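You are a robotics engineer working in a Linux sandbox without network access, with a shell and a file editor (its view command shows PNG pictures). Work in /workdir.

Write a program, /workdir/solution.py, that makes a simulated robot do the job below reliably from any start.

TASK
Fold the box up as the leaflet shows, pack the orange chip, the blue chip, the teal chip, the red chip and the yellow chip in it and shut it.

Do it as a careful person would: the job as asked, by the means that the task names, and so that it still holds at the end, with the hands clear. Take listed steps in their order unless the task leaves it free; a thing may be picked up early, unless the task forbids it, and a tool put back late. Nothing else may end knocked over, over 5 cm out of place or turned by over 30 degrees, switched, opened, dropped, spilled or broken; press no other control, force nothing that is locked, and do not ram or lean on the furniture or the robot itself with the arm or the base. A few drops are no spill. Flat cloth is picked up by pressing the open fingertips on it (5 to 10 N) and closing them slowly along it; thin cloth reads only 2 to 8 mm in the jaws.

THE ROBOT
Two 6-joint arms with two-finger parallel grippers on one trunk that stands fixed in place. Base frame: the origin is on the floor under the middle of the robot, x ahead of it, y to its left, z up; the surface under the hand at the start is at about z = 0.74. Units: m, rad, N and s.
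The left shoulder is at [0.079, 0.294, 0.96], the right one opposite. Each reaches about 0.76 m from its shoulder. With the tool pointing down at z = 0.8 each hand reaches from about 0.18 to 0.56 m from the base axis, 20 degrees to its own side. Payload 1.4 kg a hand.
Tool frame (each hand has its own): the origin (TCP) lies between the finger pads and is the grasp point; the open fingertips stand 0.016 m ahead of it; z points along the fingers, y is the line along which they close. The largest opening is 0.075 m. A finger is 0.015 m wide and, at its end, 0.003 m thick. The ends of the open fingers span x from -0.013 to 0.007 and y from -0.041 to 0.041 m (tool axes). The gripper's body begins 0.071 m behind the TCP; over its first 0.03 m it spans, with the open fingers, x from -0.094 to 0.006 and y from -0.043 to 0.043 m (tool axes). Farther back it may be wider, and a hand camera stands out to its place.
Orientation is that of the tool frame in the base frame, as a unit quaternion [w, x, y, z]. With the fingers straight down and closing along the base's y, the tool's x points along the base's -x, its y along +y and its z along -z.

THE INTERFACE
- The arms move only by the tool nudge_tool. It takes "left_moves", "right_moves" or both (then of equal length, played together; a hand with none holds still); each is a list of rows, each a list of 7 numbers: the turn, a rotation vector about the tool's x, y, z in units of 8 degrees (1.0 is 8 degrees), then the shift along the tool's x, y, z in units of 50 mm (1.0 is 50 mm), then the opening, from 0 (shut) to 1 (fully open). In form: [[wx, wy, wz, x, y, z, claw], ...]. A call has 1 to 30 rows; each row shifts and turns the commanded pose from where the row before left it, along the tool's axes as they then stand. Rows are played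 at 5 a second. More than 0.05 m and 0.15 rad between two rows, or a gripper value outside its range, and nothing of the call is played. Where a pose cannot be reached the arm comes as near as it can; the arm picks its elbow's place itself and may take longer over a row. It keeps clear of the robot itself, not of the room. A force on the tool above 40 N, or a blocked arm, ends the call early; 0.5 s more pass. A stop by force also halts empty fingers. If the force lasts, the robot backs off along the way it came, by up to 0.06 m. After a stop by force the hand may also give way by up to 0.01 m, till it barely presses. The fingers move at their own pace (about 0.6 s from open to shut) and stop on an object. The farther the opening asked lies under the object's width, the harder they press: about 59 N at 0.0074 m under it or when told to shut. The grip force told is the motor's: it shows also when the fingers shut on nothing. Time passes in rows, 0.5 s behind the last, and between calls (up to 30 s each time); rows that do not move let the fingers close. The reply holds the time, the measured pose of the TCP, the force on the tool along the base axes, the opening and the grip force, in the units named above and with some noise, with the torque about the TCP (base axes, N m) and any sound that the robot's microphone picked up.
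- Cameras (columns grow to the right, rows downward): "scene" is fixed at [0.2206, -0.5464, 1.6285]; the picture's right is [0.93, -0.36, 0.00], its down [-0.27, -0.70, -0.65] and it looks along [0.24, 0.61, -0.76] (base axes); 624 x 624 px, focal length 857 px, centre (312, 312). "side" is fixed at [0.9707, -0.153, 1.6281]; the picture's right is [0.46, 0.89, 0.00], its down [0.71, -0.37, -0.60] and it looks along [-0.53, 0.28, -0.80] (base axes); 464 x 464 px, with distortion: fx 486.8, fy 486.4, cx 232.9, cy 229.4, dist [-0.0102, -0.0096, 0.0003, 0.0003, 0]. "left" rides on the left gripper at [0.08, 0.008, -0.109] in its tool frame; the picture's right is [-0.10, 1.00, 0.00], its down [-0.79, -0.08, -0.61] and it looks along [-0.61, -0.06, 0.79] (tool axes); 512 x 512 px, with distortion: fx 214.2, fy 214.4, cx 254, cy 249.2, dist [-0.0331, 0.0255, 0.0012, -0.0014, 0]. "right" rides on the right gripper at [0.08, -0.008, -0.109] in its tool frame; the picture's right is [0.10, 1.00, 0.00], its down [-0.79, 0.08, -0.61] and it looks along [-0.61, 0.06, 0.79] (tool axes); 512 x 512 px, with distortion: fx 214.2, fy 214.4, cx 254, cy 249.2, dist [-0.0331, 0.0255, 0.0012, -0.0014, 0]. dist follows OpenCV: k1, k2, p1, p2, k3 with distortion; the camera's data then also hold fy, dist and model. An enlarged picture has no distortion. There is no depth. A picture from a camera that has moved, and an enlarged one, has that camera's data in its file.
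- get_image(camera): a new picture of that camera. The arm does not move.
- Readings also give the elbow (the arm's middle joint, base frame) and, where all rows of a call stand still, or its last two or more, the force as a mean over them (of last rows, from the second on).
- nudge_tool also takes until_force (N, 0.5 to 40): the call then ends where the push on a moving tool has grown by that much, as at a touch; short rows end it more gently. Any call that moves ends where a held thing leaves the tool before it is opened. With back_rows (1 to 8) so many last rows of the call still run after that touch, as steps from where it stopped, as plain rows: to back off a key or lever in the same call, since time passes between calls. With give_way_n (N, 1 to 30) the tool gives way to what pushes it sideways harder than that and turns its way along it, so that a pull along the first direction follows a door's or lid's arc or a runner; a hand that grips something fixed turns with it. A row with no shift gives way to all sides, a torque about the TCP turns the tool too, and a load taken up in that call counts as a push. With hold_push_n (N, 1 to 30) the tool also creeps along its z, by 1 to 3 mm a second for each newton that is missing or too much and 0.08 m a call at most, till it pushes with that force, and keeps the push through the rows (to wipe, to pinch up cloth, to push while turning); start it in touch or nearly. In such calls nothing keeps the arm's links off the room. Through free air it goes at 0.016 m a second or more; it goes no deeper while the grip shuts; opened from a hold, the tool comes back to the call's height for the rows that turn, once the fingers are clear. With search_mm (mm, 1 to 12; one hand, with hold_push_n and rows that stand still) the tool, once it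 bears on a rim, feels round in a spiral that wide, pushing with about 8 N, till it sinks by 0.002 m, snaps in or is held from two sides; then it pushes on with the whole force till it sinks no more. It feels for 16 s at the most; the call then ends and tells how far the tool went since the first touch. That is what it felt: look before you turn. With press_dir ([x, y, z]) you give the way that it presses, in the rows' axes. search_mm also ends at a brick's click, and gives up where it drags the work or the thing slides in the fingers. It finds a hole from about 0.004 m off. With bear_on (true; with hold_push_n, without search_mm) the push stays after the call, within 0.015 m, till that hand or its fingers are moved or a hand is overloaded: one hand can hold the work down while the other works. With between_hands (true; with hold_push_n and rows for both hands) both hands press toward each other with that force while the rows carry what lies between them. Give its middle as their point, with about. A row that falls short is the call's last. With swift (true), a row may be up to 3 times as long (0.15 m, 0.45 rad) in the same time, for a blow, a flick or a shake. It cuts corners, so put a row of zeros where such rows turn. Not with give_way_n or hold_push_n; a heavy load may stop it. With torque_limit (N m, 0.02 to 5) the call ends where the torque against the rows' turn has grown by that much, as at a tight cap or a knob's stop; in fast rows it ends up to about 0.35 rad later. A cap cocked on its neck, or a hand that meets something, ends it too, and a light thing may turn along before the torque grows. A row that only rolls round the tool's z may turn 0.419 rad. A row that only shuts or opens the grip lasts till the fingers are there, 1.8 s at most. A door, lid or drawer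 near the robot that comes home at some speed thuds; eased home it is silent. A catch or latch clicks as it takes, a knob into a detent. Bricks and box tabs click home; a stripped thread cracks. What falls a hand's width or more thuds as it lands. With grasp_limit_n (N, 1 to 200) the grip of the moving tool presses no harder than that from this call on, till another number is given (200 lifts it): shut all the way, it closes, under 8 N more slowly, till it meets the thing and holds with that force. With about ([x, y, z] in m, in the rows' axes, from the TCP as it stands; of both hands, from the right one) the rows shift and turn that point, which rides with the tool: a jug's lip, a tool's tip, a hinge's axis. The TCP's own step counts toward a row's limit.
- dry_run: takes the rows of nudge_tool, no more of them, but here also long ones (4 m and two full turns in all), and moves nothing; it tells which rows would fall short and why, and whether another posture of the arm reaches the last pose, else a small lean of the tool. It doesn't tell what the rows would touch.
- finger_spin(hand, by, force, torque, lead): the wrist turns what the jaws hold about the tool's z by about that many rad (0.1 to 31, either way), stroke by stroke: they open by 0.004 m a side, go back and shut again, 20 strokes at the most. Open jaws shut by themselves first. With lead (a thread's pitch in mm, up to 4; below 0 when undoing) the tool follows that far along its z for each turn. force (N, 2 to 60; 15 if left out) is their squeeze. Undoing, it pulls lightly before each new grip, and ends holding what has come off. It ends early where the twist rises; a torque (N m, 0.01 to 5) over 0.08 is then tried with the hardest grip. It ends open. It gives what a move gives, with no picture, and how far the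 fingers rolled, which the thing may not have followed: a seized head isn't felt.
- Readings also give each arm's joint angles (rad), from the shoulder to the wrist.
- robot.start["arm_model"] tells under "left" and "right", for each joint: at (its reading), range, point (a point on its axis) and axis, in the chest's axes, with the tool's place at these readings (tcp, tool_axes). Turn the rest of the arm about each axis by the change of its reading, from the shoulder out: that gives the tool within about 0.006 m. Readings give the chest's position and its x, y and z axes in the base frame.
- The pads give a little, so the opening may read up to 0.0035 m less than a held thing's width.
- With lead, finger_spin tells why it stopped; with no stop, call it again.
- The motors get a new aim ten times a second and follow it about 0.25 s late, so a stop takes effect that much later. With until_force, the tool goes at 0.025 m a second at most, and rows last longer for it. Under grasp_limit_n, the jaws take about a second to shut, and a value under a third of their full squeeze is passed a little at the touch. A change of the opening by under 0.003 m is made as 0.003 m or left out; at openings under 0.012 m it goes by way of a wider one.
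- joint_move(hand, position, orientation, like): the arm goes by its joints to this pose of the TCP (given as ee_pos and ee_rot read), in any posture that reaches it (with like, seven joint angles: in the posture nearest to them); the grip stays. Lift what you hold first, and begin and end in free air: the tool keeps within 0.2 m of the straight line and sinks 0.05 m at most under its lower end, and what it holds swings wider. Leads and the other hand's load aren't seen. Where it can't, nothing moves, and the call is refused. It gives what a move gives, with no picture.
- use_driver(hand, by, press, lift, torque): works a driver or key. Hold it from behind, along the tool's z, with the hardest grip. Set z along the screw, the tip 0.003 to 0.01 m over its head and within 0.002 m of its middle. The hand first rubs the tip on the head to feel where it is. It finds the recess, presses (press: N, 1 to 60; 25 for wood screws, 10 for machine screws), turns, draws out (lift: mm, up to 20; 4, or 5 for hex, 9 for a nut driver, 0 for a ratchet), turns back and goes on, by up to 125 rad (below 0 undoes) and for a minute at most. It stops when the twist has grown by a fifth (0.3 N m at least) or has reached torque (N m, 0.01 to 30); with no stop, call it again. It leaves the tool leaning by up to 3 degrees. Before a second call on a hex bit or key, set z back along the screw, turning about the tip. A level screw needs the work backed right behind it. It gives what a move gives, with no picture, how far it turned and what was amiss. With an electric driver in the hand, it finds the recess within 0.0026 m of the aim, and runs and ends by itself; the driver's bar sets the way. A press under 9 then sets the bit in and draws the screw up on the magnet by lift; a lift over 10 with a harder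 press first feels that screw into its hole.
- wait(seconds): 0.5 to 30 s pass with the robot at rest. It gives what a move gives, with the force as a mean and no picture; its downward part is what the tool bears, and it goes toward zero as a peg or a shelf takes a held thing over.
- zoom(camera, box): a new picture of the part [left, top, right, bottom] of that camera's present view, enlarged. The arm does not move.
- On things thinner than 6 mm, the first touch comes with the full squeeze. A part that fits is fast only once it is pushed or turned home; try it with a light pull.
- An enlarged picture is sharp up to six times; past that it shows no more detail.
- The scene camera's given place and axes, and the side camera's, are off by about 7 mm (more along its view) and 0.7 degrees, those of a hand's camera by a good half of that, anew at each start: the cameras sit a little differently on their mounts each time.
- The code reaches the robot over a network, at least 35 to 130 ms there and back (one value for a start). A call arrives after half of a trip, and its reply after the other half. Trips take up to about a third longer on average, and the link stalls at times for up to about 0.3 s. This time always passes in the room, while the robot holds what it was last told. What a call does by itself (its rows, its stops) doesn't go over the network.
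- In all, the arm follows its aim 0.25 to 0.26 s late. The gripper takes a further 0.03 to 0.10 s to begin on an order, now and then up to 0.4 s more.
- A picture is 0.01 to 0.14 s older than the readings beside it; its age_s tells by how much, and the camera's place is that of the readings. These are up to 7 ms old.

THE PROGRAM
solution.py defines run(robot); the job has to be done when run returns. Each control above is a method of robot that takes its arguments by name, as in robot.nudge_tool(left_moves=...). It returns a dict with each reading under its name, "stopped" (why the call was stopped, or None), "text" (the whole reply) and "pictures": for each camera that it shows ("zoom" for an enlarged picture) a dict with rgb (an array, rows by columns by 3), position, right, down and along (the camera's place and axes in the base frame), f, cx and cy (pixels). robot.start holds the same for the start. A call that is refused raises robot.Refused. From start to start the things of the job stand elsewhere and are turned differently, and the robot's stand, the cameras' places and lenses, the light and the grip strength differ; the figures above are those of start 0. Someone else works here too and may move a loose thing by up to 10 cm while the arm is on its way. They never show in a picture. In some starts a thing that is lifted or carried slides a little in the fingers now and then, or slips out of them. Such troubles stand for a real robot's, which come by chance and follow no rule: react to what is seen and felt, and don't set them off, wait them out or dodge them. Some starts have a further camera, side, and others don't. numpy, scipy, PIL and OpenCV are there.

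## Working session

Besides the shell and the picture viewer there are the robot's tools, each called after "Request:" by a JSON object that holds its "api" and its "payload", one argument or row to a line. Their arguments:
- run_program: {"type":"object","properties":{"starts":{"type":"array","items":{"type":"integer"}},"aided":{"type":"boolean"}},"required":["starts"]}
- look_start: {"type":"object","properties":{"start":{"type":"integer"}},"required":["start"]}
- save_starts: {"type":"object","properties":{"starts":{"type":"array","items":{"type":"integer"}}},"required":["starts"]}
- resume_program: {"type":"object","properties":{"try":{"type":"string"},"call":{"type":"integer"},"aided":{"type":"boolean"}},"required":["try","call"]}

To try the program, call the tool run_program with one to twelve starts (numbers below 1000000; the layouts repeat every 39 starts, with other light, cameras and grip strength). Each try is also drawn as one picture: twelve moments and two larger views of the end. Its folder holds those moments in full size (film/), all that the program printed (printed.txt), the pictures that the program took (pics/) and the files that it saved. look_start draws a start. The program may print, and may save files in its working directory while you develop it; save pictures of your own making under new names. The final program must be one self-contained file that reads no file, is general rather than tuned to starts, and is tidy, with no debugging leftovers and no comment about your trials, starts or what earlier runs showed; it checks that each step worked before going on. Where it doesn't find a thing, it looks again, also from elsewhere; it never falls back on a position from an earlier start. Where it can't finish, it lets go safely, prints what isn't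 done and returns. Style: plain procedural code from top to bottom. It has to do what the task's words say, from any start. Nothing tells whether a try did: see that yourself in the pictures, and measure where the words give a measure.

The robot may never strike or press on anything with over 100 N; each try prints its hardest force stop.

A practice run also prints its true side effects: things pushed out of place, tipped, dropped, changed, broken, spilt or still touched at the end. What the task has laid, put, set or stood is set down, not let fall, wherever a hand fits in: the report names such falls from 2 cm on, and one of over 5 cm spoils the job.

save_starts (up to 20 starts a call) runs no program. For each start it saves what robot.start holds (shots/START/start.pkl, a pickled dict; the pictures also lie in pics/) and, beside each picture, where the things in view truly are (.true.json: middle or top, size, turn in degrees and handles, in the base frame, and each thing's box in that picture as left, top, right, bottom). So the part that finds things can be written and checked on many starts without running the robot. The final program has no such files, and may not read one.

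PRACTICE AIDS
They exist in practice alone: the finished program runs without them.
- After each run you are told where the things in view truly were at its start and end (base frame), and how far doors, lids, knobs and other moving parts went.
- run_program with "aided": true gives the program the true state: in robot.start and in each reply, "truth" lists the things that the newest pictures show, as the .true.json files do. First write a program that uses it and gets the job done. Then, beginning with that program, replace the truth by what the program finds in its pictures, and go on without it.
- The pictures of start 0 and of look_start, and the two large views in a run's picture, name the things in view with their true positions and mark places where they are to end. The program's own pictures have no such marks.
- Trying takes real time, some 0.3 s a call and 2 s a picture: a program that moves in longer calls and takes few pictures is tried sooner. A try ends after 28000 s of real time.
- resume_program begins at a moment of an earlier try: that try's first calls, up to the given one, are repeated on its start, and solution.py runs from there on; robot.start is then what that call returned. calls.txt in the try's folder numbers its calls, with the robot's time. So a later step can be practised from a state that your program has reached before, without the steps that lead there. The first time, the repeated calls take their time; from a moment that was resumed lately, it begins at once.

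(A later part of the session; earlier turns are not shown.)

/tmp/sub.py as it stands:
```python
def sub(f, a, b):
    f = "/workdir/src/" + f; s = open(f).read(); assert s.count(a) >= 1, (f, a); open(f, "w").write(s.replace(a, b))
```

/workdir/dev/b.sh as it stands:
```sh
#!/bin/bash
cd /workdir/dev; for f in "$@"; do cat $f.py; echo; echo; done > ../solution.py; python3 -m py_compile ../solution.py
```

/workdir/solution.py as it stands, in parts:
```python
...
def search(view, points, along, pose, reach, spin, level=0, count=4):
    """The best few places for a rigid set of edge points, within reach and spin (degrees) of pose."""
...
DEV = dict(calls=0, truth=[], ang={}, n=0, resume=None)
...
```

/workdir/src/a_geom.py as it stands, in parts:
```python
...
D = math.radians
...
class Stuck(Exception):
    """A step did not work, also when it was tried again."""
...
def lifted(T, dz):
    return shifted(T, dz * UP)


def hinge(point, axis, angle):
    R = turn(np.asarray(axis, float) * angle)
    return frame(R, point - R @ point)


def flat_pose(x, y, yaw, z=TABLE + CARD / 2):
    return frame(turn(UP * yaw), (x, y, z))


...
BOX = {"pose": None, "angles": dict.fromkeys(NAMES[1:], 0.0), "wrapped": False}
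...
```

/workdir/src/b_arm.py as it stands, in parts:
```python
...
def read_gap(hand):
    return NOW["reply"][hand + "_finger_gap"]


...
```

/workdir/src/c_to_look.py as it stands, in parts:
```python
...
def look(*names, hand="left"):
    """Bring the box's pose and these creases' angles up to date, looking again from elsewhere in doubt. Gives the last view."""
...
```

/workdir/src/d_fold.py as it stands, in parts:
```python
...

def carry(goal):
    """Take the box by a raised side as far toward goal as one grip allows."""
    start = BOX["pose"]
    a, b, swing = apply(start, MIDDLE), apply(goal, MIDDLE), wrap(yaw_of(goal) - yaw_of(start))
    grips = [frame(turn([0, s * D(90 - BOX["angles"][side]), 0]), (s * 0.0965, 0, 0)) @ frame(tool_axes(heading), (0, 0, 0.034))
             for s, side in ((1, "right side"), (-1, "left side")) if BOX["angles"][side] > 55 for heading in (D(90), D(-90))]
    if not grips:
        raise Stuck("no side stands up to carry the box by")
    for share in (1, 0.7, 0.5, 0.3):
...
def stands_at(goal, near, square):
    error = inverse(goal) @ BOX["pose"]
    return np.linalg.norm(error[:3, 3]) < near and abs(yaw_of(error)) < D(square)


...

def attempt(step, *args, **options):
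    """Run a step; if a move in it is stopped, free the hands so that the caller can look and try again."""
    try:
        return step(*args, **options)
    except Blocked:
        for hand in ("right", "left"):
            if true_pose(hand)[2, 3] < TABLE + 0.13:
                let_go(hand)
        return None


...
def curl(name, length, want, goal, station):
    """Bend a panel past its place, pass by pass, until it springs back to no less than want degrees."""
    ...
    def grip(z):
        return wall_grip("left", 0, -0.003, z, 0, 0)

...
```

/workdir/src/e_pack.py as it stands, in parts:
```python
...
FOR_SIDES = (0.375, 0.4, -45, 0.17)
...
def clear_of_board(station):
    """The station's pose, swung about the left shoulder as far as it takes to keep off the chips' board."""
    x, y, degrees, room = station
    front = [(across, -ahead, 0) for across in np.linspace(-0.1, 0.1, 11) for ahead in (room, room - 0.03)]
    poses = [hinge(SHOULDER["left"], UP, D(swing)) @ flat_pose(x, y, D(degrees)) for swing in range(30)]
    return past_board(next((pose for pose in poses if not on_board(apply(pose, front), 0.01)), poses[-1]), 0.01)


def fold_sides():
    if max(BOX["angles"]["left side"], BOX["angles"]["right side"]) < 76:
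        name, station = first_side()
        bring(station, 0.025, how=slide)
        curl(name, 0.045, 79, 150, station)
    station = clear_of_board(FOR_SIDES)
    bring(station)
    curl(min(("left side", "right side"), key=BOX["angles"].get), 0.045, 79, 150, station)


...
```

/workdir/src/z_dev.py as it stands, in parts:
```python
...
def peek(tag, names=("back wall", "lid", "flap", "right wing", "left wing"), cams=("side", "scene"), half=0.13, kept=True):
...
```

View /tmp/m.png

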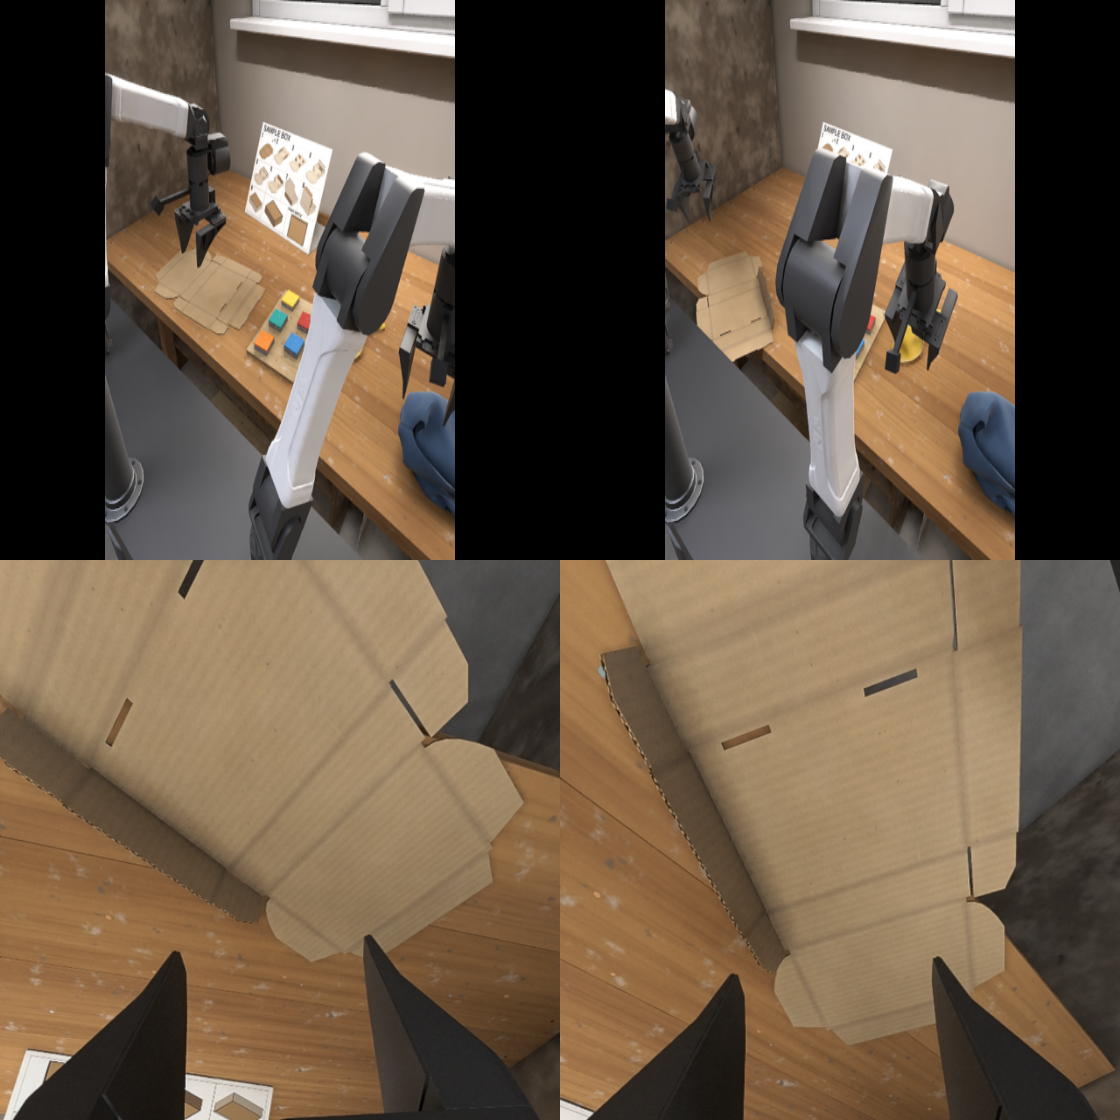

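```bash
cd /workdir/src; python3 - <<'E'
exec(open('/tmp/sub.py').read())
s=open('d_fold.py').read()
a=s.index('def carry(goal)'); b=s.index('def attempt(')
print(s[a:b])
E
```

```text
def carry(goal):
    """Take the box by a raised side as far toward goal as one grip allows."""
    start = BOX["pose"]
    a, b, swing = apply(start, MIDDLE), apply(goal, MIDDLE), wrap(yaw_of(goal) - yaw_of(start))
    grips = [frame(turn([0, s * D(90 - BOX["angles"][side]), 0]), (s * 0.0965, 0, 0)) @ frame(tool_axes(heading), (0, 0, 0.034))
             for s, side in ((1, "right side"), (-1, "left side")) if BOX["angles"][side] > 55 for heading in (D(90), D(-90))]
    if not grips:
        raise Stuck("no side stands up to carry the box by")
    for share in (1, 0.7, 0.5, 0.3):
        end = b if share == 1 else np.array([0.41, 0.35, b[2]])
        stops = [start] + [past_board(frame(turn(UP * (yaw_of(start) + swing * share * t)), a + (end - a) * t) @ frame(p=-MIDDLE),
                                      0.01 if t * share == 1 else 0.028)
                           for t in np.linspace(0, 1, max(4, int(abs(swing * share) / 0.15) + 1))[1:]]
        for pitch in (0, 15, -15, 30, -30):
            tilted = [grip @ frame(turn([0, D(pitch), 0])) for grip in grips]
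            fit = [min(min(margin("left", lifted(stop @ grip, 0.05)), 0.4) - 0.08
                       - 3 * max(0, 0.25 - radius("left", (stop @ grip)[:3, 3])) for stop in stops) for grip in tilted]
            if max(fit) > 0:
                break
        if max(fit) > 0:
            break
    grip = tilted[int(np.argmax(fit))]
    hover("left", start @ grip, 0.04)
    settle("left", lifted(start @ grip, 0.04))
    move("left", start @ grip)
    move("left", [start @ grip] * 3, 0, grasp_limit_n=20)
    if read_gap("left") > 0.0007:
        move("left", [lifted(stop @ grip, 0.004) for stop in stops] + [stops[-1] @ grip] * 2, step=0.015, swing=0.08)
        BOX["pose"] = stops[-1]
    move("left", [BOX["pose"] @ grip] * 2, 0.04, grasp_limit_n=200)


def stands_at(goal, near, square):
    error = inverse(goal) @ BOX["pose"]
    return np.linalg.norm(error[:3, 3]) < near and abs(yaw_of(error)) < D(square)


def bring(goal, near=0.015, square=7, how=carry):
    """Put the box at goal, unless it is near enough to it."""
    for _ in range(7):
        if stands_at(goal, near, 181 if how is slide else square):
            return
        attempt(how, goal)
        look()
    raise Stuck("the box could not be moved into reach")
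```

```bash
cd /workdir/src; python3 - <<'E'
exec(open('/tmp/sub.py').read())
sub('d_fold.py','''def carry(goal):
    """Take the box by a raised side as far toward goal as one grip allows."""''','''def carry(goal, aloft=False):
    """Take the box by a raised side as far toward goal as one grip allows: dragging it, or aloft."""''')
sub('d_fold.py','''    if read_gap("left") > 0.0007:
        move("left", [lifted(stop @ grip, 0.004) for stop in stops] + [stops[-1] @ grip] * 2, step=0.015, swing=0.08)
''','''    if read_gap("left") > 0.0007:
        # Aloft, the side is rolled outward, so that its crease bears the rest of the box.
        s = np.sign(grip[0, 3])
        held = lifted(hinge(np.array([s * 0.0965, 0, 0]), (0, s, 0), D(ROLL)) @ grip, LIFT) if aloft else lifted(grip, 0.004)
        move("left", [stop @ held for stop in stops] + [stops[-1] @ grip] * 2, step=0.015, swing=0.08)
''')
sub('d_fold.py','''    for _ in range(7):
        if stands_at(goal, near, 181 if how is slide else square):
            return
        attempt(how, goal)
        look()
''','''    options = {}
    for _ in range(7):
        if stands_at(goal, near, 181 if how is slide else square):
            return
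        attempt(how, goal, **options)
        meant = BOX["pose"]
        look()
        # A box that stays behind may have caught on the table's edge with a corner that hangs over it.
        if how is carry and not stands_at(meant, 0.02, 10):
            options = {"aloft": True}
''')
E
cat > x1.py <<'E'
ROLL, LIFT = 15, 0.015
_move = move
def move(hand, poses, *a, **k):
    if k.get("swing") == 0.08 and k.get("step") == 0.015:
        _move(hand, [poses[0]] * 2, *a, **k); peek("up", names=("right side", "left side", "back wall", "lid", "left back ear"), half=0.22)
        _move(hand, poses[1:-2], *a, **k); peek("there", names=("right side", "left side", "back wall", "lid", "left back ear"), half=0.22)
        return _move(hand, poses[-2:], *a, **k)
    return _move(hand, poses, *a, **k)
def fold_sides():
    attempt(carry, clear_of_board(FOR_SIDES), aloft=True); look("right side")
    attempt(carry, flat_pose(0.343, 0.241, 0.03), aloft=True); look("right side")
    attempt(carry, clear_of_board(FOR_SIDES), aloft=True); look("right side")
    raise Stuck("dev")
E
./b.sh a_ b_ c_ d_ e_ z_ x1; cat b.sh; cat ../dev/q.sh
```

```text
#!/bin/bash
cd /workdir/src; for f in "$@"; do cat ${f}*.py; echo; echo; done > ../solution.py; python3 -m py_compile ../solution.py
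cd /workdir/runs; d=$(ls | tail -1); echo $d; grep -a -v "^#\|sync\|held thing" $d/log.txt | cut -c1-150 | sed 's/\.\]/]/g; s/\. / /g; s/  */ /g' | head -${1:-60}
```

Request:
{"api": "resume_program", "payload": {
  "try": "124_start74",
  "call": 233,
  "aided": true
}}

```text
start 74: the program ran to its end; ended at 420 s after 35 calls; force stops 1, the hardest at 40 N; side effects: none; picture: runs/125_start74/film.png
truly, at the start (base frame, m): box middle [0.501, 0.303, 0.741], turned 7.0 degrees; orange chip middle [0.437, 0.019, 0.757], turned -82.0 degrees; box inside top [0.501, 0.305, 0.743], turned 7.0 degrees; blue chip middle [0.488, -0.067, 0.757], turned -87.0 degrees; teal chip middle [0.525, 0.026, 0.757], turned -85.0 degrees; red chip middle [0.576, -0.06, 0.757], turned -81.0 degrees; yellow chip middle [0.613, 0.034, 0.757], turned -88.0 degrees; box left front ear middle [0.395, 0.194, 0.741], turned to -0.0 degrees (shut 90.0, open 0.0); box left side middle [0.383, 0.288, 0.741], turned to 0.0 degrees (shut 90.0, open 0.0); blue work shorts middle [0.499, -0.519, 0.773], its own corners (two of the hem, then the upper outer ends) [[0.453, -0.509, 0.741], [0.462, -0.638, 0.741], [0.567, -0.637, 0.746], [0.592, -0.489, 0.742]], the middle of its top edge [0.519, -0.595, 0.741], 18% lying open; box left back ear middle [0.371, 0.378, 0.741], turned to 0.0 degrees (shut 90.0, open 0.0); box front wall middle [0.513, 0.212, 0.741], turned to -0.0 degrees (shut 90.0, open 0.0); box wall top middle [0.516, 0.187, 0.741], turned to -0.0 degrees (shut 90.0, open 0.0); box inner wall middle [0.519, 0.161, 0.741], turned to 0.0 degrees (shut 90.0, open 0.0); box back wall middle [0.489, 0.394, 0.741], turned to -0.0 degrees (shut 90.0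, open 0.0); box left lid wing middle [0.369, 0.469, 0.741], turned to 0.0 degrees (shut 90.0, open 0.0)
truly, at the end (base frame, m): box middle [0.345, 0.36, 0.742], turned -28.0 degrees; orange chip middle [0.437, 0.019, 0.757], turned -82.0 degrees; box inside top [0.346, 0.361, 0.743], turned -28.0 degrees; blue chip middle [0.488, -0.067, 0.757], turned -87.0 degrees; teal chip middle [0.525, 0.026, 0.757], turned -85.0 degrees; red chip middle [0.576, -0.06, 0.757], turned -81.0 degrees; yellow chip middle [0.613, 0.034, 0.757], turned -88.0 degrees; box left lid wing middle [0.336, 0.571, 0.742], turned to 0.3 degrees (shut 90.0, open 0.0); box left back ear middle [0.284, 0.496, 0.741], turned to -1.2 degrees (shut 90.0, open 0.0); box lid middle [0.43, 0.516, 0.742], turned to -0.0 degrees (shut 90.0, open 0.0); box back wall middle [0.389, 0.44, 0.742], turned to -0.1 degrees (shut 90.0, open 0.0); box left side middle [0.24, 0.416, 0.742], turned to 0.3 degrees (shut 90.0, open 0.0); box lid flap middle [0.469, 0.589, 0.741], turned to 0.1 degrees (shut 90.0, open 0.0); box right back ear middle [0.48, 0.39, 0.763], turned to 0.2 degrees (shut 90.0, open 0.0); box right lid wing middle [0.527, 0.467, 0.742], turned to 0.0 degrees (shut 90.0, open 0.0); box right side middle [0.437, 0.31, 0.763], turned to 70.3 degrees (shut 90.0, open 0.0)
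truly, parts that move: box left front ear turns from 90 (shut) to 0 (open) degrees: -0 at the start, -0 to 0.2 on the way, 0.1 at the end; box left side turns from 90 (shut) to 0 (open) degrees: 0 at the start, 0 to 0.4 on the way, 0.3 at the end; box left back ear turns from 90 (shut) to 0 (open) degrees: 0 at the start, -1.5 to 0.3 on the way, -1.2 at the end; box front wall turns from 90 (shut) to 0 (open) degrees: -0 at the start, -0.1 to 0.2 on the way, 0.1 at the end; box wall top turns from 90 (shut) to 0 (open) degrees: -0 at the start, -0.1 to -0 on the way, -0.1 at the end; box inner wall turns from 90 (shut) to 0 (open) degrees: 0 at the start, 0 to 0 on the way, -0 at the end; box back wall turns from 90 (shut) to 0 (open) degrees: -0 at the start, -0.1 to 2.4 on the way, -0.1 at the end; box left lid wing turns from 90 (shut) to 0 (open) degrees: 0 at the start, 0 to 0.3 on the way, 0.3 at the end
Stopped: dev. Not done: fold the sides, fold the ears, fold the front wall, crease the wings and the flap, raise the back wall, pack the orange chip, pack the blue chip, pack the teal chip, pack the red chip, pack the yellow chip, shut the lid.
```

```bash
cd /workdir/runs; ../dev/q.sh 40; rm -f 125_start74/state_*; python3 - <<'E'
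import cv2,glob,numpy as np
fs=sorted(glob.glob('125_start74/s0*.png'))
ims=[cv2.resize(cv2.imread(f),(400,400)) for f in fs[:6]]
cv2.imwrite('/tmp/m.png',np.vstack([np.hstack(ims[:3]),np.hstack(ims[3:6])]) if len(ims)>5 else np.hstack(ims))
E
```

```text
125_start74
resume dt 0.0999999999999659
== fold_sides @233 t=367 lv -1 0
 BLOCKED carry the left cannot reach [0.44 0.31 0.78] [1056, 1866]
L 243 carry(rs70)
 BLOCKED carry the left cannot reach [0.44 0.31 0.78] [1056, 1866]
L 253 carry(rs70)
 BLOCKED carry the left cannot reach [0.44 0.31 0.78] [1056, 1866]
L 263 carry(rs70)
 ERR Stuck('dev') [('fold_sides', 1874)]Traceback (most recent call last):
  File "<stdin>", line 4, in <module>
    return _nx.concatenate(arrs, 1, dtype=dtype, casting=casting)
           ~~~~~~~~~~~~~~~^^^^^^^^^^^^^^^^^^^^^^^^^^^^^^^^^^^^^^^
ValueError: need at least one array to concatenate
```

View /tmp/m.png

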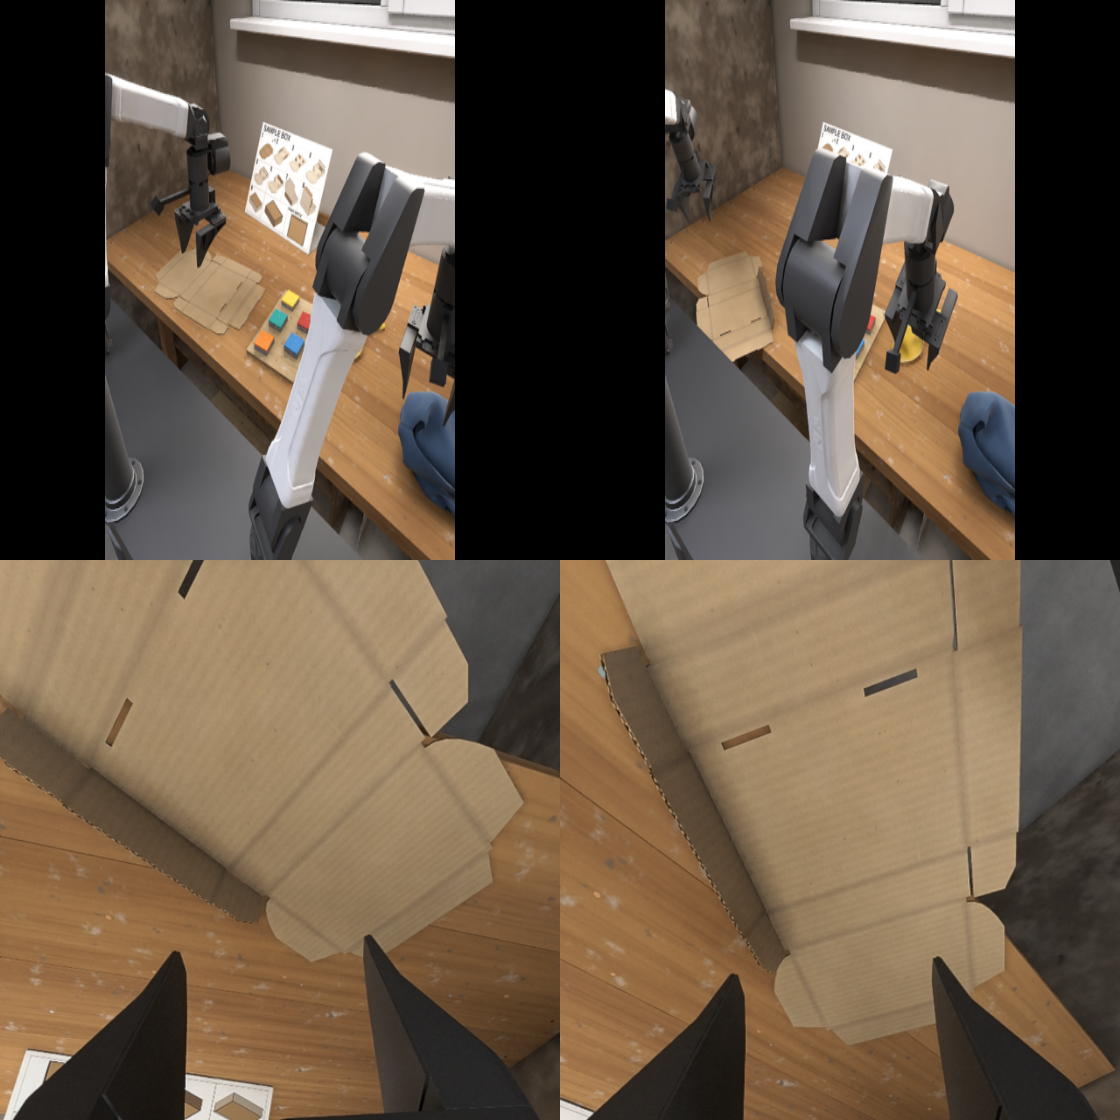

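```bash
cd /workdir/src; python3 - <<'E'
exec(open('/tmp/sub.py').read())
sub('d_fold.py','''        # Aloft, the side is rolled outward, so that its crease bears the rest of the box.
        s = np.sign(grip[0, 3])
        held = lifted(hinge(np.array([s * 0.0965, 0, 0]), (0, s, 0), D(ROLL)) @ grip, LIFT) if aloft else lifted(grip, 0.004)
        move("left", [stop @ held for stop in stops] + [stops[-1] @ grip] * 2, step=0.015, swing=0.08)
''','''        move("left", [lifted(stop @ grip, lift) for stop in stops] + [stops[-1] @ grip] * 2, step=0.015, swing=0.08)
''')
sub('d_fold.py','''def carry(goal, aloft=False):
    """Take the box by a raised side as far toward goal as one grip allows: dragging it, or aloft."""''','''def carry(goal, lift=0.004):
    """Take the box by a raised side as far toward goal as one grip allows."""''')
sub('d_fold.py','options = {"aloft": True}','options = {"lift": 0.035}')
sub('x1.py','aloft=True','lift=0.035')
E
./b.sh a_ b_ c_ d_ e_ z_ x1
```

```text
(no output)
```

Request:
{"api": "resume_program", "payload": {
  "try": "124_start74",
  "call": 233,
  "aided": true
}}

```text
start 74: the program ran to its end; ended at 431 s after 53 calls; force stops 0; side effects: none; picture: runs/126_start74/film.png
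truly, at the start (base frame, m): box middle [0.501, 0.303, 0.741], turned 7.0 degrees; orange chip middle [0.437, 0.019, 0.757], turned -82.0 degrees; box inside top [0.501, 0.305, 0.743], turned 7.0 degrees; blue chip middle [0.488, -0.067, 0.757], turned -87.0 degrees; teal chip middle [0.525, 0.026, 0.757], turned -85.0 degrees; red chip middle [0.576, -0.06, 0.757], turned -81.0 degrees; yellow chip middle [0.613, 0.034, 0.757], turned -88.0 degrees; box left front ear middle [0.395, 0.194, 0.741], turned to -0.0 degrees (shut 90.0, open 0.0); box left side middle [0.383, 0.288, 0.741], turned to 0.0 degrees (shut 90.0, open 0.0); blue work shorts middle [0.499, -0.519, 0.773], its own corners (two of the hem, then the upper outer ends) [[0.453, -0.509, 0.741], [0.462, -0.638, 0.741], [0.567, -0.637, 0.746], [0.592, -0.489, 0.742]], the middle of its top edge [0.519, -0.595, 0.741], 18% lying open; box left back ear middle [0.371, 0.378, 0.741], turned to 0.0 degrees (shut 90.0, open 0.0); box front wall middle [0.513, 0.212, 0.741], turned to -0.0 degrees (shut 90.0, open 0.0); box wall top middle [0.516, 0.187, 0.741], turned to -0.0 degrees (shut 90.0, open 0.0); box inner wall middle [0.519, 0.161, 0.741], turned to 0.0 degrees (shut 90.0, open 0.0); box back wall middle [0.489, 0.394, 0.741], turned to -0.0 degrees (shut 90.0, open 0.0); box left lid wing middle [0.369, 0.469, 0.741], turned to 0.0 degrees (shut 90.0, open 0.0)
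truly, at the end (base frame, m): box middle [0.388, 0.39, 0.742], turned -45.0 degrees; orange chip middle [0.437, 0.019, 0.757], turned -82.0 degrees; box inside top [0.389, 0.392, 0.743], turned -45.0 degrees; blue chip middle [0.488, -0.067, 0.757], turned -87.0 degrees; teal chip middle [0.525, 0.026, 0.757], turned -85.0 degrees; red chip middle [0.576, -0.06, 0.757], turned -81.0 degrees; yellow chip middle [0.613, 0.034, 0.757], turned -88.0 degrees; box left back ear middle [0.369, 0.539, 0.742], turned to 1.2 degrees (shut 90.0, open 0.0); box left side middle [0.304, 0.475, 0.742], turned to 0.3 degrees (shut 90.0, open 0.0); box left lid wing middle [0.44, 0.595, 0.742], turned to 0.5 degrees (shut 90.0, open 0.0); box back wall middle [0.453, 0.455, 0.742], turned to 0.0 degrees (shut 90.0, open 0.0); box left front ear middle [0.237, 0.409, 0.742], turned to 0.1 degrees (shut 90.0, open 0.0); box lid middle [0.515, 0.516, 0.742], turned to -0.1 degrees (shut 90.0, open 0.0); box front wall middle [0.322, 0.326, 0.742], turned to 0.2 degrees (shut 90.0, open 0.0); box right back ear middle [0.527, 0.379, 0.762], turned to 0.2 degrees (shut 90.0, open 0.0); box wall top middle [0.304, 0.308, 0.742], turned to -0.1 degrees (shut 90.0, open 0.0)
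truly, parts that move: box left front ear turns from 90 (shut) to 0 (open) degrees: -0 at the start, -0 to 0.1 on the way, 0.1 at the end; box left side turns from 90 (shut) to 0 (open) degrees: 0 at the start, 0 to 0.3 on the way, 0.3 at the end; box left back ear turns from 90 (shut) to 0 (open) degrees: 0 at the start, 0 to 1.2 on the way, 1.2 at the end; box front wall turns from 90 (shut) to 0 (open) degrees: -0 at the start, -0 to 0.2 on the way, 0.2 at the end; box wall top turns from 90 (shut) to 0 (open) degrees: -0 at the start, -0.1 to -0 on the way, -0.1 at the end; box inner wall turns from 90 (shut) to 0 (open) degrees: 0 at the start, 0 to 0 on the way, -0 at the end; box back wall turns from 90 (shut) to 0 (open) degrees: -0 at the start, -1.1 to 0.3 on the way, 0 at the end; box left lid wing turns from 90 (shut) to 0 (open) degrees: 0 at the start, 0 to 0.5 on the way, 0.5 at the end
Stopped: dev. Not done: fold the sides, fold the ears, fold the front wall, crease the wings and the flap, raise the back wall, pack the orange chip, pack the blue chip, pack the teal chip, pack the red chip, pack the yellow chip, shut the lid.
```

```bash
cd /workdir/runs; ../dev/q.sh 40; d=$(ls | tail -1); rm -f $d/state_*
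```

```text
126_start74
resume dt 0.0999999999999659
== fold_sides @233 t=367 lv -1 0
 up rs=60.6 ls=0.3? bw=0.0 ll=-0.0 le=-1.3? box [348 358] -28 tilt8 l [88 -1 45] [-0 -0 -5] r [ 325 -573 194] [-0 0 0]
 there rs=60.3 ls=0.3? bw=-0.5 ll=-0.0 le=-1.3? box [386 391] -45 tilt8 l [90 -4 49] [ 0 -1 -1] r [ 474 -503 194] [-0 0 0]
L 249 carry(rs68)
 up rs=60.9 ls=0.3? bw=-0.6 ll=-0.1 le=-1.3? box [389 391] -45 tilt7 l [90 4 46] [ 0 3 -8] r [ 472 -505 194] [-0 0 0]
 there rs=60.3 ls=0.3? bw=-1.1 ll=-0.2 le=-1.3? box [402 298] -32 tilt9 l [93 7 50] [ 2 2 -2] r [ 286 -527 194] [-0 -0 0]
L 265 carry(rs66)
 up rs=59.2 ls=0.3? bw=-0.6 ll=-0.0 le=-1.3? box [400 296] -31 tilt7 l [90 8 45] [ 0 2 -6] r [ 278 -529 194] [-0 0 0]
 there rs=58.7 ls=0.3? bw=0.1 ll=0.6 le=-1.3? box [386 389] -45 tilt7 l [88 3 48] [-0 -1 -4] r [ 473 -502 194] [-0 -0 0]
L 281 carry(rs66)
 ERR Stuck('dev') [('fold_sides', 1871)]
```

```bash
cd /workdir/src; python3 - <<'E'
exec(open('/tmp/sub.py').read())
sub('e_pack.py','''    curl(min(("left side", "right side"), key=BOX["angles"].get), 0.045, 79, 150, station)
''','''    for name, want in zip(sorted(("left side", "right side"), key=BOX["angles"].get), (79, 72)):
        curl(name, 0.045, want, 150, station)
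''')
E
cat c_see_box.py; grep -a -E "BLOCKED|ERR|none|wrap_wall|close_lid" ../runs/124_start81/log.txt | cut -c1-110
```

```text
# ---------------------------------------------------------------- seeing the box

SLOTS = [np.array([(s * 34.7, -64.2), (s * 71.6, -64.2), (s * 71.6, -59.8), (s * 34.7, -59.8)][::-s]) / 1000 for s in (1, -1)]
TURNS = 12
# Where creases that hang on one another tend to end up.
WRAPPED = {"front wall": 89, "wall top": 84, "inner wall": 96, "right front ear": 90, "left front ear": 90, "right side": 89, "left side": 89}
GUESSES = [WRAPPED, {"front wall": 0, "wall top": 15, "inner wall": 0}, {"front wall": 0, "wall top": 45, "inner wall": 0},
           {"front wall": 30, "wall top": 75, "inner wall": 5}, {"front wall": 55, "wall top": 75, "inner wall": 45},
           {"back wall": 35, "lid": 0}, {"back wall": 57, "lid": 54, "flap": 30}, {"back wall": 88, "lid": 70, "flap": 30},
           {"back wall": 88, "lid": 93, "flap": 86}]


def make_plan():
    """The flat blank as a picture at two pixels a mm, in which each panel has its number and the rest is -1."""
    plan = np.full((1000, 1000), -1, np.int16)
    for k, outline in [*enumerate(panel[3] for panel in PANELS.values()), *((-1, slot) for slot in SLOTS)]:
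        cv2.fillPoly(plan, [np.int32((outline * 2000 + (500, 400)) * 16)], k, shift=4)
    return plan


def panel_at(points):
    return PLAN[tuple(np.clip(points[..., k] * 2000 + zero + 0.5, 0, 999).astype(int) for k, zero in ((1, 400), (0, 500)))]


def make_edges():
    """Points on both faces along all cut edges and creases: their panel, place, outward way, face and whether on a crease."""
    rows = []
    for k, (parent, _, _, outline) in enumerate(PANELS.values()):
        for ring in [outline] + SLOTS * (k == 0):
            for a, b in zip(ring, np.roll(ring, -1, 0)):
                out, count = unit((b[1] - a[1], a[0] - b[0])), int(np.linalg.norm(b - a) / 0.005 + 0.3)
                for p in a + np.outer((np.arange(count) + 0.5) / max(count, 1), b - a):
                    beyond = panel_at(p + 0.001 * out)
                    crease = beyond >= 0 and NAMES[beyond] == parent
                    if beyond < 0 or crease:
                        rows += [(k, *(p - crease * face * 0.0012 * out), face * CARD / 2, *out, 0, face, crease) for face in (1, -1)]
    rows = np.array(rows)
    return dict(panel=rows[:, 0].astype(int), point=rows[:, 1:4], out=rows[:, 4:7], face=rows[:, 7], crease=rows[:, 8] > 0)


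PLAN = make_plan()
EDGES = make_edges()


def hidden(points, eye, frames, own=-1):
    """Which points the box's panels, other than their own, hide from the eye."""
    local, eyes = ((p - frames[:, None, :3, 3]) @ frames[:, :3, :3] for p in (points, eye))
    t = local[..., 2] / (local[..., 2] - eyes[..., 2] + 1e-9)
    number = np.arange(len(NAMES))[:, None]
    crossed = panel_at(local[..., :2] + t[..., None] * (eyes - local)[..., :2]) == number
    return (crossed & (t > 0) & (t < 1) & (number != own)).any(0)


def edge_points(pose, angles, eye=None):
    """The box's edge points and their directions in the base frame, and which of them an eye at that place sees."""
    frames, k = np.array(list(panel_frames(pose, angles).values())), EDGES["panel"]
    R = frames[k, :3, :3]
    points = np.einsum("nij,nj->ni", R, EDGES["point"]) + frames[k, :3, 3]
    along = np.einsum("nij,nj->ni", R, np.cross(UP, EDGES["out"]))
    if eye is None:
        return points, along
    ray = np.einsum("nji,nj->ni", R, eye - points)
    seen = (ray[:, 2] * EDGES["face"] > 0) | (np.sum(ray * EDGES["out"], 1) > 0)
    seen &= ~EDGES["crease"] | (np.array([0] + [angles[name] for name in NAMES[1:]])[k] > 45)
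    seen &= points[:, 2] > TABLE - 0.003
    seen[seen] = ~hidden(points[seen], eye, frames, k[seen])
    return points, along, seen


def prepare(view):
    """Add to a view its gradients, and maps of how near each pixel lies to an edge of each direction, at three widths."""
    g = np.log(cv2.GaussianBlur(view["rgb"].astype(np.float32), (0, 0), 0.8) + 10)
    warm = g[..., 0] - g[..., 2]
    planes = np.dstack([g.mean(2), 0.8 * cv2.GaussianBlur(warm, (0, 0), 0.8)])
    gx, gy = (cv2.Sobel(planes, cv2.CV_32F, *order, scale=1 / 8) for order in ((1, 0), (0, 1)))
    xx, xy, yy = (gx * gx).sum(2), (gx * gy).sum(2), (gy * gy).sum(2)
    strength, way = np.sqrt(np.hypot(xx - yy, 2 * xy)), np.arctan2(2 * xy, xx - yy) / 2
    v, u = np.indices(warm.shape, np.float32)
    ridge = np.all([strength >= cv2.remap(strength, u + s * np.cos(way), v + s * np.sin(way), cv2.INTER_LINEAR) for s in (1, -1)], 0)
    # The gripper is grey and shows below its fingertips.
    tips = project(view, apply(inverse(view["mount"]), [(0.006, s * OPEN / 2, TIP + 0.002) for s in (1, -1)]))
    free = cv2.erode(np.uint8((v < tips[:, 1].min()) | (warm > 0.33) | (warm < -0.55)), np.ones((7, 7)), borderValue=0) > 0
    faint = max(0.011, 1.9 * np.median(strength[free]))
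    maps = np.zeros((3, TURNS, *warm.shape), np.float32)
    for k in range(TURNS):
        aligned = ridge & free & (np.cos(2 * (way - k * math.pi / TURNS)) > math.cos(D(34)))
        for least in (faint, 2.5 * faint):
            distance = cv2.distanceTransform(np.uint8(~(aligned & (strength > least))), cv2.DIST_L2, 5)
            for level, width in enumerate((5, 2.2, 1)):
                near = np.exp(-0.5 * np.minimum(distance / width, 5) ** 2)
                maps[level, k] += (near - 0.7 * cv2.blur(near, (31, 31)) - 0.15) * free / 2
    view.update(gradients=np.dstack([gx, gy]), free=free, faint=faint, maps=maps)
    return view


def pixels(view, points, along):
    """Where points show in a view, and the direction across their edges there."""
    c = apply(inverse(view["pose"]), points)
    uv = project(view, c)
    t = project(view, c + 0.001 * along @ view["pose"][:3, :3]) - uv
    return uv, np.arctan2(t[..., 0], -t[..., 1])


def read_map(view, level, uv, across):
    rows, columns = view["free"].shape
    u, v = np.clip(uv[..., 0] + 0.5, 0, columns - 1).astype(int), np.clip(uv[..., 1] + 0.5, 0, rows - 1).astype(int)
    return view["maps"][level][np.round(across * TURNS / math.pi).astype(int) % TURNS, v, u]


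def agreement(view, pose, angles, level, known=True):
    """How much of the box's edges, posed and folded like this, lies on edges of the picture."""
    points, along, seen = edge_points(pose, angles, view["pose"][:3, 3])
    weight = known * np.where(EDGES["crease"], 0.3, 1) / np.repeat(np.maximum(seen[::2] * 1 + seen[1::2], 1), 2)
    return read_map(view, level, *pixels(view, points[seen], along[seen])) @ weight[seen]


def search(view, points, along, pose, reach, spin, level=0, count=4):
    """The best few places for a rigid set of edge points, within reach and spin (degrees) of pose."""
    step = (0.006, 0.0025, 0.001)[level] * np.linalg.norm(pose[:3, 3] - view["pose"][:3, 3]) * 900 / view["f"]
    middle, size = points.mean(0), np.linalg.norm(points - points.mean(0), axis=1).mean()
    shifts = np.arange(-math.ceil(reach / step), math.ceil(reach / step) + 1) * step
    grid = np.array([(x, y, 0) for x in shifts for y in shifts])
    spins = np.linspace(-D(spin), D(spin), 2 * math.ceil(D(spin) * size / step) + 1)
    moves, scores = [hinge(middle, UP, a) for a in spins], []
    for T in moves:
        turned = apply(T, points)
        uv = project(view, np.float32(apply(inverse(view["pose"]), turned)) + np.float32(grid @ view["pose"][:3, :3])[:, None])
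        if reach > 0.1:
            across = pixels(view, turned + grid[:, None], along @ T[:3, :3].T)[1]
        else:
            across = pixels(view, turned, along @ T[:3, :3].T)[1]
        scores.append(read_map(view, level, uv, across).sum(1))
    scores = np.reshape(scores, (len(spins), len(shifts), len(shifts)))
    peaks = np.flatnonzero(scores == maximum_filter(scores, 5))
    return [shifted(moves[k // len(grid)], grid[k % len(grid)]) @ pose for k in peaks[np.argsort(-scores.flat[peaks])[:count]]]


def known_edges(creases):
    """Which edge points do not hang on any of these creases."""
    def hangs(name):
        return name is not None and (name in creases or hangs(PANELS[name][0]))

    return np.array([not hangs(name) for name in NAMES])[EDGES["panel"]]


def place_box(view, pose, angles, reach, spin, known):
    """The box's best pose within reach and spin of this one, by its known edge points."""
    def best(pose, reach, spin, level, count):
        points, along, seen = edge_points(pose, angles, view["pose"][:3, 3])
        use = np.flatnonzero(seen & known)[::(5, 2, 1)[level]]
        return search(view, points[use], along[use], pose, reach, spin, level, count)

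    poses = [best(pose, 0.007, 2.5, 1, 1)[0] for pose in best(pose, reach, spin, 0, 4 if reach < 0.05 else 10)]
    return max(poses, key=lambda pose: agreement(view, pose, angles, 1, known))


def refine(view, pose, angles, known, loose={}, camera=(D(0.1), 0.0006), widths=(3, 2, 1.5, 1.5)):
    """Fit the camera, the box's pose and the loose creases (name: spread in degrees) to the nearest edges of the picture.

    Gives the view with its camera refitted, the pose, the angles, the share of edge points that fit and the fit's information.
    """
    spread = np.r_[np.repeat(camera, 3), [0.02, 0.02, 0.2] if camera[1] < 0.01 else [1e-6] * 3, list(loose.values())]

    def state(x):
        x = x * spread
        return (dict(view, pose=view["pose"] @ twist(x[:6])), pose @ flat_pose(*x[6:9], z=0),
                {**angles, **{name: angles[name] + d for name, d in zip(loose, x[9:])}})

    def where(x):
        moved, *box = state(x)
        return pixels(moved, *(part[seen] for part in edge_points(*box)))

    x = np.zeros(len(spread))
    for width in widths:
        moved, *box = state(x)
        points, along, seen = edge_points(*box, moved["pose"][:3, 3])
        uv = np.clip(pixels(moved, points, along)[0] + 0.5, 0, np.array(view["free"].shape[::-1]) - 1).astype(int)
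        seen &= known & view["free"][uv[:, 1], uv[:, 0]]
        if seen.sum() < 60:
            return dict(view=view, pose=pose, angles=angles, share=0)
        uv, across = where(x)
        n = np.c_[np.cos(across), np.sin(across)]
        steps = np.linspace(-width - 1, width + 1, 25)
        line = np.float32(uv[:, None] + steps[:, None] * n[:, None])
        g = cv2.remap(view["gradients"], line[..., 0], line[..., 1], cv2.INTER_LINEAR)
        r = np.linalg.norm(g[..., :2] * n[:, None, :1] + g[..., 2:] * n[:, None, 1:], axis=2)
        peak = (r[:, 1:-1] >= r[:, :-2]) & (r[:, 1:-1] > r[:, 2:]) & (r[:, 1:-1] > view["faint"])
        worth = peak * np.minimum(r[:, 1:-1] / view["faint"], 3) * np.exp(-0.5 * (steps[1:-1] / width * 1.5) ** 2)
        offset, found = steps[1:-1][worth.argmax(1)], worth.max(1) > 0
        J = np.array([np.sum((where(x + 1e-3 * d)[0] - uv) * n, 1) * 1e3 for d in np.eye(len(x))]).T
        dx = np.zeros(len(x))
        for scale in (width, width / 2, width / 2.5):
            weight = found / (1 + ((offset - J @ dx) / scale) ** 2) ** 2 / (2.5 * scale) ** 2
            information = J.T @ (J * weight[:, None]) + np.eye(len(x))
            dx = np.linalg.solve(information, J.T @ (weight * offset) - x)
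        x = x + dx
    moved, pose, angles = state(x)
    return dict(view=moved, pose=pose, angles=angles, share=np.mean(found & (abs(offset - J @ dx) < 1)),
                information=information / np.outer(spread, spread))


def fit_blank(view, pose, reach, spin):
    """Fit the camera, which may be degrees off, to the flat blank somewhere near pose; None if the blank does not show."""
    flat, known = dict.fromkeys(NAMES[1:], 0), known_edges([])
    points, along, seen = edge_points(pose, flat, view["pose"][:3, 3])
    use = np.flatnonzero(seen & (EDGES["face"] > 0))[::3]
    for tilt in ((0, 0), (1, 0), (-1, 0), (0, 1), (0, -1)):
        tilted = dict(view, pose=view["pose"] @ frame(turn(D(4) * np.array([*tilt, 0]))))
        fits = [refine(tilted, place, flat, known, camera=(0.07, 0.02), widths=(16, 12, 9, 6, 4))
                for place in search(tilted, points[use], along[use], pose, reach, spin, count=3 if spin < 90 else 10)]
        fit = max(fits, key=lambda fit: agreement(fit["view"], fit["pose"], flat, 1))
        fit = refine(fit["view"], fit["pose"], flat, known, camera=(0.03, 0.01), widths=(4, 3, 2, 1.5, 1.5))
        if fit["share"] > 0.7 and agreement(fit["view"], fit["pose"], flat, 1) > 60:
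            return fit
    return None


def worth(fits, angles, levels=(1, 2)):
    return sum(agreement(fit["view"], fit["pose"], angles, level) for fit in fits for level in levels)


def scan(fits, angles, name, span, step, levels):
    """The angles with this crease at its best within span of where it is; a change has to earn a little."""
    choices = [{**angles, name: angles[name] + change} for change in np.arange(-span, span + 1, step)
               if change == 0 or angles[name] + change > -3 or name == "flap"]
    return max(choices, key=lambda choice: worth(fits, choice, levels) - 0.05 * abs(choice[name] - angles[name]))


def loose_creases(names):
    """The creases, besides these, that are bent and not locked in the front wall."""
    return [name for name, angle in BOX["angles"].items() if angle > 3 and name not in names and not (BOX["wrapped"] and name in WRAPPED)]


def fit_box(view, names):
    """Find the box in a view by all of it that does not hang on the named creases; None if it does not show there."""
    known, bent = known_edges(names), loose_creases(names)
    fits = []
    for reach, spin, least in ((0.03, 12, 0.6), (0.14, 40, 0.48), (0.25, 180, 0.6)):
        fit = dict(view=view, pose=place_box(view, BOX["pose"], BOX["angles"], reach, spin, known))
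        angles = BOX["angles"]
        for name in bent:
            angles = scan([fit], angles, name, 14, 2, [1])
        fits.append(refine(view, fit["pose"], angles, known, dict.fromkeys(bent, 3)))
        fit = max(fits, key=lambda fit: agreement(fit["view"], fit["pose"], fit["angles"], 1, known))
        if fit["share"] > least:
            return fit
    return None


def fit_creases(fits, names):
    """The named creases' angles by all these views, as a last fit, and by how much that beats any other reading."""
    angles = fits[-1]["angles"]
    if len(names) == 1:
        # A crease that was bent further seldom stands lower than before, and never stays far past square.
        choices = [{**angles, names[0]: a} for a in range(-2, 112, 1 if names[0] == "back wall" else 2)]
        worths = np.array([worth(fits, choice) - 0.5 * np.clip(angles[names[0]] - 8 - choice[names[0]], 0, 16)
                           - max(0, choice[names[0]] - 96) for choice in choices])
    else:
        choices = [angles] + [{**angles, **guess} for guess in GUESSES if names[0] in guess]
        for span, step, levels in ((18, 3, (0, 1)), (6, 1.5, (1, 2))):
            for name in names:
                choices = [scan(fits, choice, name, span, step, levels) for choice in choices]
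        worths = np.array([worth(fits, choice) for choice in choices])
    best = choices[worths.argmax()]
    others = [w for w, choice in zip(worths, choices) if abs(choice[names[0]] - best[names[0]]) > 9]
    fit = refine(fits[-1]["view"], fits[-1]["pose"], best, known_edges([]), dict.fromkeys(names, 1.5), widths=(2, 1.5))
    return fit, worths.max() - max(others, default=0)
   BLOCKED slide row 13 (left):  40 N  [1014, 317]
   BLOCKED slide row 9 (left):  40 N  [1014, 317]
   BLOCKED roll_up row 1 (left):  40 N  [1162, 1105]
L 605 wrap_wall(fw90 wt82 iw96 mv-1,-7)
L 970 close_lid(bw91? l89/96 f52/84)*
```

```bash
cd /workdir/src; cat > b.sh <<'E'
#!/bin/bash
cd /workdir/src; first=1; for f in "$@"; do for g in ${f}*.py; do [ $first = 1 ] || { echo; echo; }; first=0; cat $g; done; done > ../solution.py; python3 -m py_compile ../solution.py
E
cat > ../dev/lint.py <<'E'
import ast,builtins,re,symtable
src=open('/workdir/solution.py').read(); tree=ast.parse(src)
top=set()
for n in tree.body:
    if isinstance(n,(ast.FunctionDef,ast.ClassDef)):
        if n.name in top: print('twice',n.name)
        top.add(n.name)
    elif isinstance(n,(ast.Import,ast.ImportFrom)): top|={a.asname or a.name for a in n.names}
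    else: top|={x.id for x in ast.walk(n) if isinstance(x,ast.Name) and isinstance(x.ctx,ast.Store)}
used=set()
def walk(t):
    for s in t.get_symbols():
        if s.is_global() and s.is_referenced():
            used.add(s.get_name())
            if s.get_name() not in top and not hasattr(builtins,s.get_name()): print('undefined',s.get_name(),t.get_name())
        if t.get_type()!='module' and s.is_local() and not s.is_referenced() and s.get_name() not in('_','.0') and not any(s.get_name() in [x.get_name() for x in c.get_symbols()] for c in t.get_children()): print('unused local',s.get_name(),t.get_name())
    for c in t.get_children(): walk(c)
walk(symtable.symtable(src,'s','exec'))
print('unused',top-used); print('lines',len(src.split('\n')),'longest',max(map(len,src.split('\n'))))
print([l for l in src.split('\n') if re.search(r'open\(|truth|pickle|DEV|log\(',l)])
E
./b.sh a_ b_ c_ d_ e_; python3 ../dev/lint.py; cp ../solution.py ../old/final_127.py
```

```text
unused local masses sag
unused local axis rise
unused local out view_from_above
unused local swing view_from_above
unused local u prepare
unused local middle search
unused local names loose_creases
unused local span fit_creases
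unused local step fit_creases
unused local levels fit_creases
unused local name fit_creases
unused local R slide
unused local lift carry
unused local a carry
unused local end carry
unused local pitch carry
unused local crease unhand
unused local side unhand
unused local inset unhand
unused local roll unhand
unused local force unhand
unused local R follow
unused local headings put_chip
unused local T leave_lid
unused local x clear_of_board
unused local y clear_of_board
unused local degrees clear_of_board
unused local room clear_of_board
unused {'run'}
lines 1733 longest 146
['    g = np.log(cv2.GaussianBlur(view["rgb"].astype(np.float32), (0, 0), 0.8) + 10)', '        return rgb, np.log(abs(rgb) + 10) @ np.float32([[0.15, 1.3, 0], [0.15, -1.3, 1], [0.15, 0, -1]]), total[..., 3]']
```

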